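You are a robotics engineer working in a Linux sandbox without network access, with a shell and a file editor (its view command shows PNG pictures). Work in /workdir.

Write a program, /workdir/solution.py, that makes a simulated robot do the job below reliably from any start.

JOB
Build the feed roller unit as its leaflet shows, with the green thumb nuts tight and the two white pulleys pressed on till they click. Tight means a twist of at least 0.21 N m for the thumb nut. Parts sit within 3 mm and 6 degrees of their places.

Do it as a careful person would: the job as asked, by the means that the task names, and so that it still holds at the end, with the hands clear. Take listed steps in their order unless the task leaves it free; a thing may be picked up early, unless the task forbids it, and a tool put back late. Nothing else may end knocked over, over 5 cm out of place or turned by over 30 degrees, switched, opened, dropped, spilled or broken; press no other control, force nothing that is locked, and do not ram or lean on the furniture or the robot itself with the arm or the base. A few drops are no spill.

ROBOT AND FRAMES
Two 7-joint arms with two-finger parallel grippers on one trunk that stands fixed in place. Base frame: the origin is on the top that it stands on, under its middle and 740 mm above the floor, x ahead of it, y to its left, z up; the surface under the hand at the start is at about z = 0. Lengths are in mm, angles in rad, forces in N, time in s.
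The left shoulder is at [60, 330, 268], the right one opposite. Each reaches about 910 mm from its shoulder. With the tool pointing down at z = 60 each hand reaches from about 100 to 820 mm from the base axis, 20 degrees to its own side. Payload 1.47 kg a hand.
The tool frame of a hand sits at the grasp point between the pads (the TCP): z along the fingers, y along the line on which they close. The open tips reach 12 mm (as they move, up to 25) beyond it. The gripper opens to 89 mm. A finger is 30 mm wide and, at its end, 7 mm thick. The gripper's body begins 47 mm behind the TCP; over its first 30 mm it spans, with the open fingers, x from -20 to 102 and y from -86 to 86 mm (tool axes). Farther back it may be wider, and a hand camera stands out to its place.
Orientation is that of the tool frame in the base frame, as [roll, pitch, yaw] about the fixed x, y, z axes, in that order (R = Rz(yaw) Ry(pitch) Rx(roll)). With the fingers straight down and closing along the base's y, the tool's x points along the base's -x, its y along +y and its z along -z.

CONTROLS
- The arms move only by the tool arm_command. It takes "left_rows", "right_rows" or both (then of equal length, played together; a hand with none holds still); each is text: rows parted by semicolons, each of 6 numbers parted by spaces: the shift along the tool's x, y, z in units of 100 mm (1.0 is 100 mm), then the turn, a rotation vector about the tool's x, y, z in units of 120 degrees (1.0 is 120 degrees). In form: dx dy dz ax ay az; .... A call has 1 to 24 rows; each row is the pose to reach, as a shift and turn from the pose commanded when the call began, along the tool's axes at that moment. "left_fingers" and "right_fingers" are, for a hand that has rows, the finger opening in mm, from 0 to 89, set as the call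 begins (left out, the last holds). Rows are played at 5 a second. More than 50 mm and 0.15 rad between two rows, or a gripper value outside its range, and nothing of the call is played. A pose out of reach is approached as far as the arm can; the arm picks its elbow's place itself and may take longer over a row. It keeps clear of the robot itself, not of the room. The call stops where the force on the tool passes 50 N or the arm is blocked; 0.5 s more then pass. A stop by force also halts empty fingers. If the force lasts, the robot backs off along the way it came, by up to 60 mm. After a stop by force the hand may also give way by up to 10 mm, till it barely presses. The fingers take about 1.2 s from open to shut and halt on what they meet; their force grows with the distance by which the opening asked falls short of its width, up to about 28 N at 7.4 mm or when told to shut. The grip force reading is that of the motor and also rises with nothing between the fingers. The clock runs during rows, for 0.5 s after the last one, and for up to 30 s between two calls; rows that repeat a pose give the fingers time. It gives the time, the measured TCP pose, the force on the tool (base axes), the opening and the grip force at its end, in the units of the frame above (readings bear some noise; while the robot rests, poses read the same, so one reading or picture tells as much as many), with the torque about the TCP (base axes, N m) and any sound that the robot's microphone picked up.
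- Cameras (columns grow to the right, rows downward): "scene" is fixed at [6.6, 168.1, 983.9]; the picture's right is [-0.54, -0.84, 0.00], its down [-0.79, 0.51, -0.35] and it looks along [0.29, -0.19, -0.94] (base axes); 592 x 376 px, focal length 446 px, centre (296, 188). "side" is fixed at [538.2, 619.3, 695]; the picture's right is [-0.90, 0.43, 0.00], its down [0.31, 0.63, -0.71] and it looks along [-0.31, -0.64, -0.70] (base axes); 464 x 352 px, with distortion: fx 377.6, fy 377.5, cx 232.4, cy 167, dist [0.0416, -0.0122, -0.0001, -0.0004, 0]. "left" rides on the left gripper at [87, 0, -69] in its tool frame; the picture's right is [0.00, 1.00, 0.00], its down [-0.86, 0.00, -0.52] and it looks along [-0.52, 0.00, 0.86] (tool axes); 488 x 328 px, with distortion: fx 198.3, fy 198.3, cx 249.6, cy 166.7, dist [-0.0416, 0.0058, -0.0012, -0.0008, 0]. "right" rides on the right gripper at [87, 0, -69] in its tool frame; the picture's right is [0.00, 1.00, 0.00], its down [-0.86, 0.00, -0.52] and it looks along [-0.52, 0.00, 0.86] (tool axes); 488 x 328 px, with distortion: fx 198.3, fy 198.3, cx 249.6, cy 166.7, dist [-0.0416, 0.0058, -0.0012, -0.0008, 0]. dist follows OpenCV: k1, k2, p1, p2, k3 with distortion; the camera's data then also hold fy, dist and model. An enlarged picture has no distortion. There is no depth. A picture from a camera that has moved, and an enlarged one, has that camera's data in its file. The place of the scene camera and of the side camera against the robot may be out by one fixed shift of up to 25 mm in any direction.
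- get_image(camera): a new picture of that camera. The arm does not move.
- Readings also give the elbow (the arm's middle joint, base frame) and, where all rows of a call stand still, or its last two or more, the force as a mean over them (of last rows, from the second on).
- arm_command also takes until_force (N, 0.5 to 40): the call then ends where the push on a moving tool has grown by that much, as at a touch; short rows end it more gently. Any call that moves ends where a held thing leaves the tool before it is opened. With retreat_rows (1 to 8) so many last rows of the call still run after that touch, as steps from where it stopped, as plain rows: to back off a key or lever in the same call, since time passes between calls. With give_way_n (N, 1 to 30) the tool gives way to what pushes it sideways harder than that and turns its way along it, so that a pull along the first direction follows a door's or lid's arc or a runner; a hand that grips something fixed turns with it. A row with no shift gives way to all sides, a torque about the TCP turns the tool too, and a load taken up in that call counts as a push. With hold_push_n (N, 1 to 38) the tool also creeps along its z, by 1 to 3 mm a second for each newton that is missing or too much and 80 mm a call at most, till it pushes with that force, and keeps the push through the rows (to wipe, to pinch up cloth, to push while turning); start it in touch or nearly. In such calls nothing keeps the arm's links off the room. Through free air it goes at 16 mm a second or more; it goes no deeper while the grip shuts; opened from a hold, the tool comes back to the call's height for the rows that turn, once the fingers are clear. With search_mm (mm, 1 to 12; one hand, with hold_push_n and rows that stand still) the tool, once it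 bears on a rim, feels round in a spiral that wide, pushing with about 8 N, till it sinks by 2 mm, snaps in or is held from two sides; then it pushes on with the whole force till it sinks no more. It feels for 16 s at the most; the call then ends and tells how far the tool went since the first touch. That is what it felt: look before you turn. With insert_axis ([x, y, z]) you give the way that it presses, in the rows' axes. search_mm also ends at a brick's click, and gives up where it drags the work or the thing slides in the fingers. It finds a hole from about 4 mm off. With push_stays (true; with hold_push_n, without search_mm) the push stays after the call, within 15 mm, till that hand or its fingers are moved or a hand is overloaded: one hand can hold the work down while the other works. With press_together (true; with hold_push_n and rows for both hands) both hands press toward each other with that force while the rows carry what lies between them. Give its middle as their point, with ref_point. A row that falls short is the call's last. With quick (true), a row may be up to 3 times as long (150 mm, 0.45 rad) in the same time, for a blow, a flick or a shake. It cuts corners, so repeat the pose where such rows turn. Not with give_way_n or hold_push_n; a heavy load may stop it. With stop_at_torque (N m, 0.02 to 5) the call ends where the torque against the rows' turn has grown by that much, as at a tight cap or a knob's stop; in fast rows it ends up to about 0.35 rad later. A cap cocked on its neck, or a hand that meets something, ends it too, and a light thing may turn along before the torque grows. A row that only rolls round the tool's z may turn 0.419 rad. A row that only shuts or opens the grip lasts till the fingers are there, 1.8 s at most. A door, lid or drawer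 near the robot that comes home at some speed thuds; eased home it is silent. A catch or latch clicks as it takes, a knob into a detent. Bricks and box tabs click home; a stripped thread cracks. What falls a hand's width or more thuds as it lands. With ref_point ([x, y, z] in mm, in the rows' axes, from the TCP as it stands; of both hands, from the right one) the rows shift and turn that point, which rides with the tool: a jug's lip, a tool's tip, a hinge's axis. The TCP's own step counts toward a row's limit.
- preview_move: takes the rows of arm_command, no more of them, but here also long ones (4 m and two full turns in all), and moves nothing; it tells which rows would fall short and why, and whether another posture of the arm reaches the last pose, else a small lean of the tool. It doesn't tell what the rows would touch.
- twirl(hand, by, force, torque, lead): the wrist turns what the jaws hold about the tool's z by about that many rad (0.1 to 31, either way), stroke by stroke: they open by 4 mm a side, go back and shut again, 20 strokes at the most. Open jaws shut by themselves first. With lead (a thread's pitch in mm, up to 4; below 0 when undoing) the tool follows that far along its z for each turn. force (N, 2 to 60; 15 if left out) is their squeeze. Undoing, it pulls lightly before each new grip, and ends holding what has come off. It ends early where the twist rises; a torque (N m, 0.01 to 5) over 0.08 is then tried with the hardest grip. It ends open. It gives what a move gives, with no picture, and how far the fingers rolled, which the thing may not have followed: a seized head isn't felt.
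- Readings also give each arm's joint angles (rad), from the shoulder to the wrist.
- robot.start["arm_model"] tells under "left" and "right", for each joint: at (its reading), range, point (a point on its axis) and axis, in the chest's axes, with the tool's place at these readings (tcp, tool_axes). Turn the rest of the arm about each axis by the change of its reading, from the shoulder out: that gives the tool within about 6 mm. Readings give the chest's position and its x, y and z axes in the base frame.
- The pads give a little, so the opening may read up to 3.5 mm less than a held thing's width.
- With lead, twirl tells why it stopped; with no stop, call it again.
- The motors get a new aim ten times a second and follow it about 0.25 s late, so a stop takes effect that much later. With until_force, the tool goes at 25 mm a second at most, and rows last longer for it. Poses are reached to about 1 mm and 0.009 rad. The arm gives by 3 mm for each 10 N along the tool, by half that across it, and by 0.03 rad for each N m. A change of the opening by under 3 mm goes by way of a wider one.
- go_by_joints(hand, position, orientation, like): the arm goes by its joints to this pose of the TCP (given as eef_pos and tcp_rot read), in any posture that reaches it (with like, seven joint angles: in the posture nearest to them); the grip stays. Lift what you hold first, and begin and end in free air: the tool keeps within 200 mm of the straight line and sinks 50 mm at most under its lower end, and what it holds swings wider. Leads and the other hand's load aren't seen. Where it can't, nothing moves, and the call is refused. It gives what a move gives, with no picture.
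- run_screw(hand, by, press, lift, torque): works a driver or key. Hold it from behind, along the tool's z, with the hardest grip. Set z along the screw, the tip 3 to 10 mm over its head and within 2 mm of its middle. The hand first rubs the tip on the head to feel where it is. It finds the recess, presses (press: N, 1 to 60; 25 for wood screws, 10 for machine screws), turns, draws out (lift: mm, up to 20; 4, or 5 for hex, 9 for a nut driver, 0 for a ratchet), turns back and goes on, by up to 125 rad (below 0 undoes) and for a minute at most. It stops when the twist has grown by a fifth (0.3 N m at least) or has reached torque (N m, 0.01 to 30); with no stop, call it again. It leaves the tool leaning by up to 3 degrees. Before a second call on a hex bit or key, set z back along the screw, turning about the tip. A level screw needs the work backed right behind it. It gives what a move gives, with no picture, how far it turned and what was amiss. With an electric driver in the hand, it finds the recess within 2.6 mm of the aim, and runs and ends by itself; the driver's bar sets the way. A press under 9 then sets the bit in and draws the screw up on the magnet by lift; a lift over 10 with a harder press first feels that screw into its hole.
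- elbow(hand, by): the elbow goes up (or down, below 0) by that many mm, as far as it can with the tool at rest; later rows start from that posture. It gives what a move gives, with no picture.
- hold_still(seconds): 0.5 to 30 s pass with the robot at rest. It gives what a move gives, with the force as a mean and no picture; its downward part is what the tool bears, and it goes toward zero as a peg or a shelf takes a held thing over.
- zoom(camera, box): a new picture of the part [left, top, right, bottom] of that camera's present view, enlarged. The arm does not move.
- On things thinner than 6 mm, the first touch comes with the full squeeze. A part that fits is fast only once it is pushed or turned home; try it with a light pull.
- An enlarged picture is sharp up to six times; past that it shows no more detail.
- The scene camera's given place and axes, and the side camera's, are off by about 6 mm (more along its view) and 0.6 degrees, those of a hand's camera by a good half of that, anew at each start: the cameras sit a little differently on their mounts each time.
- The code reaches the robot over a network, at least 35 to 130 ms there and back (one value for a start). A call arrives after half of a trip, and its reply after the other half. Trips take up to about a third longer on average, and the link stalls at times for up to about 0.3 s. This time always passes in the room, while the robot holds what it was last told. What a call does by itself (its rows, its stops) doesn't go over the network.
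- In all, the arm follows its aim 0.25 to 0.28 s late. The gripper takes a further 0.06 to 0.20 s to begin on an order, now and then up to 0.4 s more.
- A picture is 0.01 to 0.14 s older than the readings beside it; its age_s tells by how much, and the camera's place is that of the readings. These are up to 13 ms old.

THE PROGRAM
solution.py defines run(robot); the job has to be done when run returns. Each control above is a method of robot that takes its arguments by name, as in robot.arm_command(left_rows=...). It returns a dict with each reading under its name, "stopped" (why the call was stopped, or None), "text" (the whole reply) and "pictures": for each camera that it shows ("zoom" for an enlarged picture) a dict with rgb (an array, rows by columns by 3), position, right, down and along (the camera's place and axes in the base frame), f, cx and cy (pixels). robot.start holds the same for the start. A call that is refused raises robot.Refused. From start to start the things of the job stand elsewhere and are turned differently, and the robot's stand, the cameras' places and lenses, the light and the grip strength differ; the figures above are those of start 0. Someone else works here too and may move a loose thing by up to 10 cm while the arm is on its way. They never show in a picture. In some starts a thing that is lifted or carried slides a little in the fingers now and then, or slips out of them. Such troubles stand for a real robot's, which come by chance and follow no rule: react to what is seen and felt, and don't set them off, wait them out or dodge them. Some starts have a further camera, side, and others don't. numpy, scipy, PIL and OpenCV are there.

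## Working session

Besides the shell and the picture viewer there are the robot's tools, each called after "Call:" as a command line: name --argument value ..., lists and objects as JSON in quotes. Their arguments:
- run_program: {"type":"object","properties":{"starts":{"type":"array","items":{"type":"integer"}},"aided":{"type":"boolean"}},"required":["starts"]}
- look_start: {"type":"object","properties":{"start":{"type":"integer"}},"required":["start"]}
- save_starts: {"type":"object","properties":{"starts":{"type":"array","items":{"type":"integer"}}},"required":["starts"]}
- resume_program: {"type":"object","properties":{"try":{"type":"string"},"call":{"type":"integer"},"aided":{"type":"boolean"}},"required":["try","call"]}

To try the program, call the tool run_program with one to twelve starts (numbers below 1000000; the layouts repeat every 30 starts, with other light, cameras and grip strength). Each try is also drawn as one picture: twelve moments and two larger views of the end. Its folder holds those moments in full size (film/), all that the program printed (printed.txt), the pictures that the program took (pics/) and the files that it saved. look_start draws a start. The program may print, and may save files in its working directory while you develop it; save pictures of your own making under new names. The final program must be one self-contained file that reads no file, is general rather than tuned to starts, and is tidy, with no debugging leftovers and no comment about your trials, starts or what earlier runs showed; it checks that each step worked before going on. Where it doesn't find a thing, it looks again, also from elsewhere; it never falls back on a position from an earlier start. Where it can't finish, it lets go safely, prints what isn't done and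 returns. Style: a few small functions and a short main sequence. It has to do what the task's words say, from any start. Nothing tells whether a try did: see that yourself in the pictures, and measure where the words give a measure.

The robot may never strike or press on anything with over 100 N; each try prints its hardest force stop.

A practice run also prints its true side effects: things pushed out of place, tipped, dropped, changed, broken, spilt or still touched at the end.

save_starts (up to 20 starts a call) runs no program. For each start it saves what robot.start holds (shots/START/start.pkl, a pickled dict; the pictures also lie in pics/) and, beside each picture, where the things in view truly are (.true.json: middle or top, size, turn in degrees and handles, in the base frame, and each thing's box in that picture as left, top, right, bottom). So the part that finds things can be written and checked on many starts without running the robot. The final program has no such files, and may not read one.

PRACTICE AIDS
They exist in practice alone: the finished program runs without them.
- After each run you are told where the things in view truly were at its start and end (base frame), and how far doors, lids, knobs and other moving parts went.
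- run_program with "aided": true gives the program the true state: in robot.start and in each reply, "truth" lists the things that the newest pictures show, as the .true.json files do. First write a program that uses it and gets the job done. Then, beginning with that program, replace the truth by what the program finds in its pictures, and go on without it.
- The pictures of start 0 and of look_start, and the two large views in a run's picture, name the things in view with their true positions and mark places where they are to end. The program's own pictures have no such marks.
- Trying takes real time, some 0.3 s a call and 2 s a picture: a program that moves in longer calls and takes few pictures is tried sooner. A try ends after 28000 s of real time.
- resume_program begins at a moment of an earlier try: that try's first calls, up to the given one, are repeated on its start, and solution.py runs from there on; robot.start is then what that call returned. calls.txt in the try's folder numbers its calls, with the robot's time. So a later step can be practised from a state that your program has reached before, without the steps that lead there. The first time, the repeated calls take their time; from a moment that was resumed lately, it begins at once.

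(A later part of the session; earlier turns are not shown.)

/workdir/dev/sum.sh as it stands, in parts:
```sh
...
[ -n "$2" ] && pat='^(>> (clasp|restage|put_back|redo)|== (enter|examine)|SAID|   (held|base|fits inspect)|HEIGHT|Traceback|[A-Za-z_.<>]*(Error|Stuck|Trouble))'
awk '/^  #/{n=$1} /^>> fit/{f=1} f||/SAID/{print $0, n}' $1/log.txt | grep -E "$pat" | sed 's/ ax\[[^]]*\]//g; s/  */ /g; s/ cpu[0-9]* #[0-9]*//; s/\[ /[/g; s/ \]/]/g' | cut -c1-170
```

Call:
run_program --starts '[86,76,75,70,62,84,85,74]'

```text
start 86: the program ran to its end; ended at 3037 s after 1266 calls; force stops 0; side effects: none; picture: runs/033_start86/film.png
truly, at the start (base frame, mm): bronze bush middle [500.0, 210.0, 9.0], turned 160.0 degrees; roller shaft middle [332.0, 102.0, 75.0], turned 90.0 degrees; feed roller middle [116.0, -26.0, 11.0], turned -39.0 degrees; feed roller middle [-13.0, 151.0, 11.0], turned 16.0 degrees; short sleeve middle [307.0, 278.0, 15.0], turned -142.0 degrees; long pillar middle [332.0, 214.0, 52.0], turned 90.0 degrees; bronze bush middle [195.0, 306.0, 9.0], turned 104.0 degrees; bronze bush middle [392.0, -97.0, 9.0], turned -106.0 degrees; roller shaft middle [332.0, -182.0, 75.0], turned 90.0 degrees; feed roller middle [277.0, -261.0, 19.0], turned 137.0 degrees; feed roller middle [183.0, -322.0, 16.0], turned 54.0 degrees; short sleeve middle [4.0, -232.0, 15.0], turned 26.0 degrees; long pillar middle [332.0, -294.0, 52.0], turned 90.0 degrees; bronze bush middle [458.0, -351.0, 9.0], turned 35.0 degrees; top plate middle [332.0, -40.0, 5.0], turned -90.0 degrees; thumb nut middle [287.0, 39.0, 8.0], turned -25.0 degrees
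truly, at the end (base frame, mm): bronze bush middle [500.0, 210.0, 9.0], turned 160.0 degrees; roller shaft middle [211.0, -57.0, 73.0], turned 96.0 degrees; feed roller middle [211.0, -57.0, 36.0], turned -71.0 degrees; feed roller middle [211.0, -23.0, 88.0], turned -2.0 degrees; short sleeve middle [211.0, -23.0, 62.0], turned 31.0 degrees; long pillar middle [211.0, -106.0, 60.0], turned 23.0 degrees; bronze bush middle [195.0, 306.0, 9.0], turned 104.0 degrees; bronze bush middle [212.0, -57.0, 16.0], turned -24.0 degrees; roller shaft middle [211.0, -23.0, 73.0], turned -48.0 degrees; feed roller middle [212.0, -23.0, 36.0], turned 51.0 degrees; feed roller middle [211.0, -57.0, 88.0], turned 49.0 degrees; short sleeve middle [211.0, -57.0, 62.0], turned -58.0 degrees; long pillar middle [211.0, 26.0, 60.0], turned 119.0 degrees; bronze bush middle [212.0, -23.0, 16.0], turned 29.0 degrees; top plate middle [211.0, -40.0, 109.0], turned -90.0 degrees; thumb nut middle [424.0, -251.0, 15.0], turned 0.0 degrees
the short sleeve cannot be put down as planned
the top plate is not on the unit
the top plate slipped out of the fingers
the thumb nut slipped out of the fingers
the thumb nut is not on the unit
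there is no way to take the thumb nut
Given up: the thumb nut could not be fitted. Not fitted: thumb nut, bronze bush, bronze bush, pulley, pulley
done 14 calls 1266 clock 3037.1 real 4417 cpu 1238

start 76: the program ran to its end; ended at 2292 s after 1039 calls; force stops 0; side effects: none; picture: runs/033_start76/film.png
truly, at the start (base frame, mm): bronze bush middle [422.0, 367.0, 9.0], turned 116.0 degrees; roller shaft middle [392.0, 544.0, 75.0], turned 90.0 degrees; feed roller middle [290.0, 763.0, 11.0], turned -116.0 degrees; feed roller middle [127.0, 487.0, 11.0], turned 176.0 degrees; short sleeve middle [269.0, 651.0, 23.0], turned 7.0 degrees; long pillar middle [392.0, 656.0, 52.0], turned 90.0 degrees; bronze bush middle [155.0, 639.0, 9.0], turned 35.0 degrees; bronze bush middle [284.0, 168.0, 17.0], turned 164.0 degrees; roller shaft middle [382.0, 268.0, 75.0], turned 90.0 degrees; feed roller middle [60.0, 431.0, 11.0], turned -69.0 degrees; feed roller middle [30.0, 217.0, 11.0], turned 57.0 degrees; short sleeve middle [459.0, 531.0, 15.0], turned 15.0 degrees; long pillar middle [382.0, 156.0, 52.0], turned 90.0 degrees; bronze bush middle [449.0, 224.0, 9.0], turned -122.0 degrees; top plate middle [382.0, 410.0, 5.0], turned -90.0 degrees; thumb nut middle [108.0, 697.0, 8.0], turned 49.0 degrees
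truly, at the end (base frame, mm): bronze bush middle [261.0, 427.0, 114.0], turned -76.0 degrees; roller shaft middle [261.0, 427.0, 73.0], turned 46.0 degrees; feed roller middle [261.0, 427.0, 36.0], turned -76.0 degrees; feed roller middle [261.0, 393.0, 88.0], turned -15.0 degrees; short sleeve middle [261.0, 427.0, 62.0], turned 28.0 degrees; long pillar middle [260.0, 476.0, 60.0], turned 23.0 degrees; bronze bush middle [261.0, 393.0, 16.0], turned -50.0 degrees; bronze bush middle [260.0, 427.0, 16.0], turned -135.0 degrees; roller shaft middle [261.0, 393.0, 73.0], turned 12.0 degrees; feed roller middle [261.0, 393.0, 36.0], turned 69.0 degrees; feed roller middle [261.0, 427.0, 88.0], turned -81.0 degrees; short sleeve middle [261.0, 393.0, 62.0], turned -167.0 degrees; long pillar middle [262.0, 344.0, 60.0], turned 74.0 degrees; bronze bush middle [262.0, 393.0, 114.0], turned -172.0 degrees; top plate middle [261.0, 410.0, 109.0], turned -90.0 degrees; thumb nut middle [260.0, 476.0, 122.0], turned 19.0 degrees
the top plate is not on the unit
there is no way to take the top plate
done 19 calls 1039 clock 2291.6 real 3539 cpu 737

start 75: the program ran to its end; ended at 2344 s after 1045 calls; force stops 1, the hardest at 50 N; side effects: none; picture: runs/033_start75/film.png
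truly, at the start (base frame, mm): bronze bush middle [338.0, 81.0, 9.0], turned -146.0 degrees; roller shaft middle [382.0, 152.0, 75.0], turned 90.0 degrees; feed roller middle [501.0, 241.0, 11.0], turned -62.0 degrees; feed roller middle [157.0, 87.0, 11.0], turned 55.0 degrees; short sleeve middle [163.0, 240.0, 9.0], turned 95.0 degrees; long pillar middle [382.0, 264.0, 52.0], turned 90.0 degrees; bronze bush middle [325.0, 267.0, 17.0], turned -39.0 degrees; bronze bush middle [362.0, -83.0, 9.0], turned -86.0 degrees; roller shaft middle [382.0, -132.0, 75.0], turned 90.0 degrees; feed roller middle [159.0, -83.0, 11.0], turned 179.0 degrees; feed roller middle [148.0, -165.0, 11.0], turned -146.0 degrees; short sleeve middle [335.0, -24.0, 15.0], turned 115.0 degrees; long pillar middle [382.0, -244.0, 52.0], turned 90.0 degrees; bronze bush middle [103.0, -223.0, 9.0], turned 156.0 degrees; top plate middle [409.0, 23.0, 5.0], turned -107.0 degrees; thumb nut middle [265.0, 357.0, 8.0], turned -128.0 degrees
truly, at the end (base frame, mm): bronze bush middle [261.0, -7.0, 16.0], turned 124.0 degrees; roller shaft middle [261.0, -7.0, 73.0], turned 24.0 degrees; feed roller middle [261.0, 27.0, 88.0], turned 112.0 degrees; feed roller middle [262.0, -7.0, 36.0], turned 148.0 degrees; short sleeve middle [262.0, -7.0, 62.0], turned -120.0 degrees; long pillar middle [261.0, 76.0, 60.0], turned -14.0 degrees; bronze bush middle [261.0, 27.0, 16.0], turned -123.0 degrees; bronze bush middle [261.0, 27.0, 114.0], turned -166.0 degrees; roller shaft middle [261.0, 27.0, 73.0], turned -72.0 degrees; feed roller middle [261.0, 27.0, 36.0], turned 172.0 degrees; feed roller middle [261.0, -7.0, 88.0], turned 89.0 degrees; short sleeve middle [261.0, 27.0, 62.0],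 turned 2.0 degrees; long pillar middle [261.0, -56.0, 60.0], turned -12.0 degrees; bronze bush middle [262.0, -7.0, 114.0], turned -165.0 degrees; top plate middle [261.0, 10.0, 109.0], turned 90.0 degrees; thumb nut middle [261.0, -56.0, 122.0], turned 118.0 degrees
the bronze bush is not in the fingers
the top plate is not on the unit
the top plate cannot be put down as planned
done 19 calls 1045 clock 2343.8 real 3420 cpu 672

start 70: the program ran to its end; ended at 2772 s after 1257 calls; force stops 0; side effects: feed plate was dropped, not set down; feed nut was dropped, not set down; picture: runs/033_start70/film.png
truly, at the start (base frame, mm): bronze bush middle [452.0, 167.0, 9.0], turned -1.0 degrees; roller shaft middle [381.0, 252.0, 75.0], turned 90.0 degrees; feed roller middle [532.0, 359.0, 11.0], turned 114.0 degrees; feed roller middle [40.0, 215.0, 11.0], turned -8.0 degrees; short sleeve middle [204.0, 324.0, 23.0], turned -17.0 degrees; long pillar middle [381.0, 364.0, 52.0], turned 90.0 degrees; bronze bush middle [443.0, 283.0, 9.0], turned 3.0 degrees; bronze bush middle [331.0, 13.0, 9.0], turned 145.0 degrees; roller shaft middle [382.0, -32.0, 75.0], turned 90.0 degrees; feed roller middle [188.0, -144.0, 19.0], turned -88.0 degrees; feed roller middle [189.0, 23.0, 11.0], turned -95.0 degrees; short sleeve middle [302.0, -133.0, 23.0], turned 54.0 degrees; long pillar middle [382.0, -144.0, 52.0], turned 90.0 degrees; bronze bush middle [114.0, -61.0, 9.0], turned -21.0 degrees; top plate middle [364.0, 127.0, 5.0], turned -85.0 degrees; thumb nut middle [143.0, 420.0, 8.0], turned -47.0 degrees
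truly, at the end (base frame, mm): bronze bush middle [262.0, 93.0, 114.0], turned -90.0 degrees; roller shaft middle [261.0, 93.0, 73.0], turned -49.0 degrees; feed roller middle [262.0, 127.0, 88.0], turned 74.0 degrees; feed roller middle [261.0, 93.0, 88.0], turned -39.0 degrees; short sleeve middle [261.0, 93.0, 62.0], turned -106.0 degrees; long pillar middle [261.0, 45.0, 60.0], turned -72.0 degrees; bronze bush middle [261.0, 93.0, 16.0], turned -168.0 degrees; bronze bush middle [262.0, 128.0, 114.0], turned -133.0 degrees; roller shaft middle [262.0, 127.0, 73.0], turned -15.0 degrees; feed roller middle [262.0, 127.0, 36.0], turned -125.0 degrees; feed roller middle [261.0, 93.0, 36.0], turned -11.0 degrees; short sleeve middle [262.0, 127.0, 62.0], turned 72.0 degrees; long pillar middle [261.0, 176.0, 60.0], turned 96.0 degrees; bronze bush middle [262.0, 127.0, 16.0], turned -134.0 degrees; top plate middle [261.0, 110.0, 109.0], turned -90.0 degrees; thumb nut middle [261.0, 176.0, 122.0], turned 110.0 degrees
the short sleeve is not where it was
the right arm cannot get over the short sleeve
the top plate is not on the unit
the thumb nut slipped out of the fingers
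the thumb nut is not on the unit
done 19 calls 1257 clock 2772.4 real 4118 cpu 865

start 62: the program ran to its end; ended at 2460 s after 1043 calls; force stops 2, the hardest at 50 N; side effects: none; picture: runs/033_start62/film.png
truly, at the start (base frame, mm): bronze bush middle [106.0, 6.0, 9.0], turned 62.0 degrees; roller shaft middle [382.0, -48.0, 75.0], turned 90.0 degrees; feed roller middle [402.0, -153.0, 11.0], turned -179.0 degrees; feed roller middle [342.0, -102.0, 11.0], turned -171.0 degrees; short sleeve middle [74.0, -92.0, 15.0], turned 143.0 degrees; long pillar middle [382.0, 64.0, 52.0], turned 90.0 degrees; bronze bush middle [248.0, 162.0, 9.0], turned 4.0 degrees; bronze bush middle [103.0, -154.0, 9.0], turned 131.0 degrees; roller shaft middle [382.0, -332.0, 75.0], turned 90.0 degrees; feed roller middle [424.0, -418.0, 11.0], turned -109.0 degrees; feed roller middle [423.0, -270.0, 11.0], turned -107.0 degrees; short sleeve middle [152.0, -526.0, 15.0], turned -137.0 degrees; long pillar middle [382.0, -444.0, 52.0], turned 90.0 degrees; bronze bush middle [86.0, -221.0, 9.0], turned 134.0 degrees; top plate middle [358.0, -210.0, 5.0], turned -92.0 degrees; thumb nut middle [352.0, 15.0, 16.0], turned 124.0 degrees
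truly, at the end (base frame, mm): bronze bush middle [262.0, -173.0, 16.0], turned 18.0 degrees; roller shaft middle [262.0, -173.0, 73.0], turned -24.0 degrees; feed roller middle [262.0, -206.0, 88.0], turned 43.0 degrees; feed roller middle [262.0, -173.0, 36.0], turned -84.0 degrees; short sleeve middle [262.0, -173.0, 62.0], turned -105.0 degrees; long pillar middle [262.0, -124.0, 60.0], turned -13.0 degrees; bronze bush middle [262.0, -207.0, 16.0], turned -62.0 degrees; bronze bush middle [262.0, -173.0, 114.0], turned -178.0 degrees; roller shaft middle [262.0, -207.0, 73.0], turned 168.0 degrees; feed roller middle [262.0, -207.0, 36.0], turned 120.0 degrees; feed roller middle [262.0, -173.0, 88.0], turned -114.0 degrees; short sleeve middle [262.0, -207.0, 62.0], turned 85.0 degrees; long pillar middle [262.0, -256.0, 60.0], turned 12.0 degrees; bronze bush middle [262.0, -207.0, 114.0], turned -55.0 degrees; top plate middle [262.0, -190.0, 109.0], turned -90.0 degrees; thumb nut middle [262.0, -124.0, 122.0], turned 46.0 degrees
the top plate is not on the unit
the top plate cannot be put down as planned
done 19 calls 1043 clock 2460.1 real 3800 cpu 810

start 84: the program ran to its end; ended at 3352 s after 1383 calls; force stops 0; side effects: none; picture: runs/033_start84/film.png
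truly, at the start (base frame, mm): bronze bush middle [360.0, 233.0, 17.0], turned -58.0 degrees; roller shaft middle [346.0, 155.0, 75.0], turned 96.0 degrees; feed roller middle [383.0, 76.0, 11.0], turned -141.0 degrees; feed roller middle [82.0, 44.0, 11.0], turned -157.0 degrees; short sleeve middle [56.0, 155.0, 15.0], turned -102.0 degrees; long pillar middle [335.0, 266.0, 52.0], turned 96.0 degrees; bronze bush middle [287.0, 33.0, 9.0], turned -150.0 degrees; bronze bush middle [95.0, -63.0, 9.0], turned 62.0 degrees; roller shaft middle [332.0, -182.0, 75.0], turned 90.0 degrees; feed roller middle [181.0, -215.0, 19.0], turned -55.0 degrees; feed roller middle [251.0, -321.0, 17.0], turned 10.0 degrees; short sleeve middle [26.0, -201.0, 15.0], turned 23.0 degrees; long pillar middle [332.0, -294.0, 52.0], turned 90.0 degrees; bronze bush middle [426.0, -318.0, 9.0], turned 159.0 degrees; top plate middle [356.0, -44.0, 5.0], turned -98.0 degrees; thumb nut middle [70.0, 205.0, 8.0], turned -25.0 degrees
truly, at the end (base frame, mm): bronze bush middle [211.0, -23.0, 16.0], turned -39.0 degrees; roller shaft middle [211.0, -23.0, 73.0], turned 31.0 degrees; feed roller middle [211.0, -23.0, 36.0], turned -159.0 degrees; feed roller middle [212.0, -57.0, 36.0], turned 90.0 degrees; short sleeve middle [211.0, -23.0, 62.0], turned 120.0 degrees; long pillar middle [212.0, 26.0, 60.0], turned -53.0 degrees; bronze bush middle [418.0, 101.0, 11.0], turned 180.0 degrees; roller shaft middle [212.0, -57.0, 73.0], turned -13.0 degrees; feed roller middle [211.0, -23.0, 88.0], turned 168.0 degrees; feed roller middle [211.0, -57.0, 88.0], turned -50.0 degrees; short sleeve middle [211.0, -57.0, 62.0], turned -180.0 degrees; long pillar middle [211.0, -106.0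, 60.0], turned 104.0 degrees; bronze bush middle [211.0, -23.0, 114.0], turned -123.0 degrees; top plate middle [211.0, -40.0, 109.0], turned 90.0 degrees; thumb nut middle [211.0, -106.0, 122.0], turned -119.0 degrees; toothed pulley middle [237.0, 150.0, 15.0], turned 15.0 degrees
the top plate is not on the unit
the bronze bush is not where it was
there is no way to take the bronze bush
Given up: the bronze bush could not be fitted. Not fitted: bronze bush, pulley, pulley
done 16 calls 1383 clock 3351.9 real 4116 cpu 997

start 85: the program ran to its end; ended at 2670 s after 1201 calls; force stops 0; side effects: none; picture: runs/033_start85/film.png
truly, at the start (base frame, mm): bronze bush middle [99.0, 238.0, 9.0], turned 83.0 degrees; roller shaft middle [367.0, 307.0, 75.0], turned 93.0 degrees; feed roller middle [237.0, 440.0, 17.0], turned -66.0 degrees; feed roller middle [182.0, 221.0, 11.0], turned 72.0 degrees; short sleeve middle [333.0, 97.0, 15.0], turned 174.0 degrees; long pillar middle [362.0, 419.0, 52.0], turned 93.0 degrees; bronze bush middle [175.0, 131.0, 9.0], turned 153.0 degrees; bronze bush middle [316.0, -91.0, 17.0], turned -111.0 degrees; roller shaft middle [382.0, -32.0, 75.0], turned 90.0 degrees; feed roller middle [133.0, 38.0, 11.0], turned 148.0 degrees; feed roller middle [145.0, -187.0, 11.0], turned -40.0 degrees; short sleeve middle [383.0, -111.0, 23.0], turned 174.0 degrees; long pillar middle [382.0, -144.0, 52.0], turned 90.0 degrees; bronze bush middle [71.0, -75.0, 9.0], turned -155.0 degrees; top plate middle [412.0, 112.0, 5.0], turned -111.0 degrees; thumb nut middle [335.0, 148.0, 8.0], turned -8.0 degrees
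truly, at the end (base frame, mm): bronze bush middle [262.0, 93.0, 114.0], turned -73.0 degrees; roller shaft middle [262.0, 128.0, 73.0], turned -84.0 degrees; feed roller middle [261.0, 94.0, 88.0], turned 105.0 degrees; feed roller middle [262.0, 128.0, 88.0], turned 53.0 degrees; short sleeve middle [261.0, 94.0, 62.0], turned 158.0 degrees; long pillar middle [262.0, 44.0, 60.0], turned -69.0 degrees; bronze bush middle [262.0, 127.0, 114.0], turned 74.0 degrees; bronze bush middle [261.0, 128.0, 16.0], turned -150.0 degrees; roller shaft middle [262.0, 94.0, 73.0], turned 81.0 degrees; feed roller middle [261.0, 128.0, 36.0], turned 24.0 degrees; feed roller middle [261.0, 94.0, 36.0], turned -75.0 degrees; short sleeve middle [262.0, 128.0, 62.0], turned 2.0 degrees; long pillar middle [261.0, 176.0, 60.0], turned -47.0 degrees; bronze bush middle [261.0, 94.0, 16.0], turned 165.0 degrees; top plate middle [262.0, 111.0, 109.0], turned 90.0 degrees; thumb nut middle [262.0, 45.0, 122.0], turned 52.0 degrees
the feed roller is not where it was
the short sleeve slipped out of the fingers
the top plate is not on the unit
the thumb nut slipped out of the fingers
the thumb nut is not on the unit
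done 19 calls 1201 clock 2669.8 real 4097 cpu 919

start 74: the program ran to its end; ended at 2710 s after 1096 calls; force stops 0; side effects: none; picture: runs/033_start74/film.png
truly, at the start (base frame, mm): bronze bush middle [2.0, 171.0, 9.0], turned 81.0 degrees; roller shaft middle [360.0, 45.0, 75.0], turned 89.0 degrees; feed roller middle [462.0, 174.0, 11.0], turned -118.0 degrees; feed roller middle [302.0, 200.0, 11.0], turned 56.0 degrees; short sleeve middle [83.0, 132.0, 15.0], turned 172.0 degrees; long pillar middle [363.0, 157.0, 52.0], turned 89.0 degrees; bronze bush middle [160.0, -31.0, 9.0], turned 138.0 degrees; bronze bush middle [430.0, -61.0, 9.0], turned -99.0 degrees; roller shaft middle [382.0, -232.0, 75.0], turned 90.0 degrees; feed roller middle [463.0, -350.0, 11.0], turned 107.0 degrees; feed roller middle [240.0, -249.0, 19.0], turned 14.0 degrees; short sleeve middle [107.0, 46.0, 15.0], turned -151.0 degrees; long pillar middle [382.0, -344.0, 52.0], turned 90.0 degrees; bronze bush middle [263.0, -387.0, 9.0], turned 50.0 degrees; top plate middle [371.0, -89.0, 5.0], turned -90.0 degrees; thumb nut middle [441.0, -194.0, 8.0], turned -1.0 degrees
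truly, at the end (base frame, mm): bronze bush middle [261.0, -73.0, 114.0], turned -34.0 degrees; roller shaft middle [261.0, -106.0, 73.0], turned 98.0 degrees; feed roller middle [261.0, -72.0, 88.0], turned -136.0 degrees; feed roller middle [261.0, -106.0, 36.0], turned 43.0 degrees; short sleeve middle [261.0, -106.0, 62.0], turned -135.0 degrees; long pillar middle [261.0, -156.0, 60.0], turned 133.0 degrees; bronze bush middle [261.0, -73.0, 16.0], turned 120.0 degrees; bronze bush middle [261.0, -107.0, 16.0], turned -177.0 degrees; roller shaft middle [261.0, -72.0, 73.0], turned -176.0 degrees; feed roller middle [261.0, -73.0, 36.0], turned -149.0 degrees; feed roller middle [261.0, -106.0, 88.0], turned 79.0 degrees; short sleeve middle [261.0, -72.0, 62.0], turned -49.0 degrees; long pillar middle [261.0, -24.0, 60.0], turned -145.0 degrees; bronze bush middle [262.0, -106.0, 114.0], turned -147.0 degrees; top plate middle [261.0, -90.0, 109.0], turned -90.0 degrees; thumb nut middle [261.0, -156.0, 122.0], turned 78.0 degrees
the left arm cannot get over the feed roller
the top plate is not on the unit
the top plate slipped out of the fingers
the thumb nut is not where it was
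done 19 calls 1096 clock 2710.0 real 4923 cpu 1478
```

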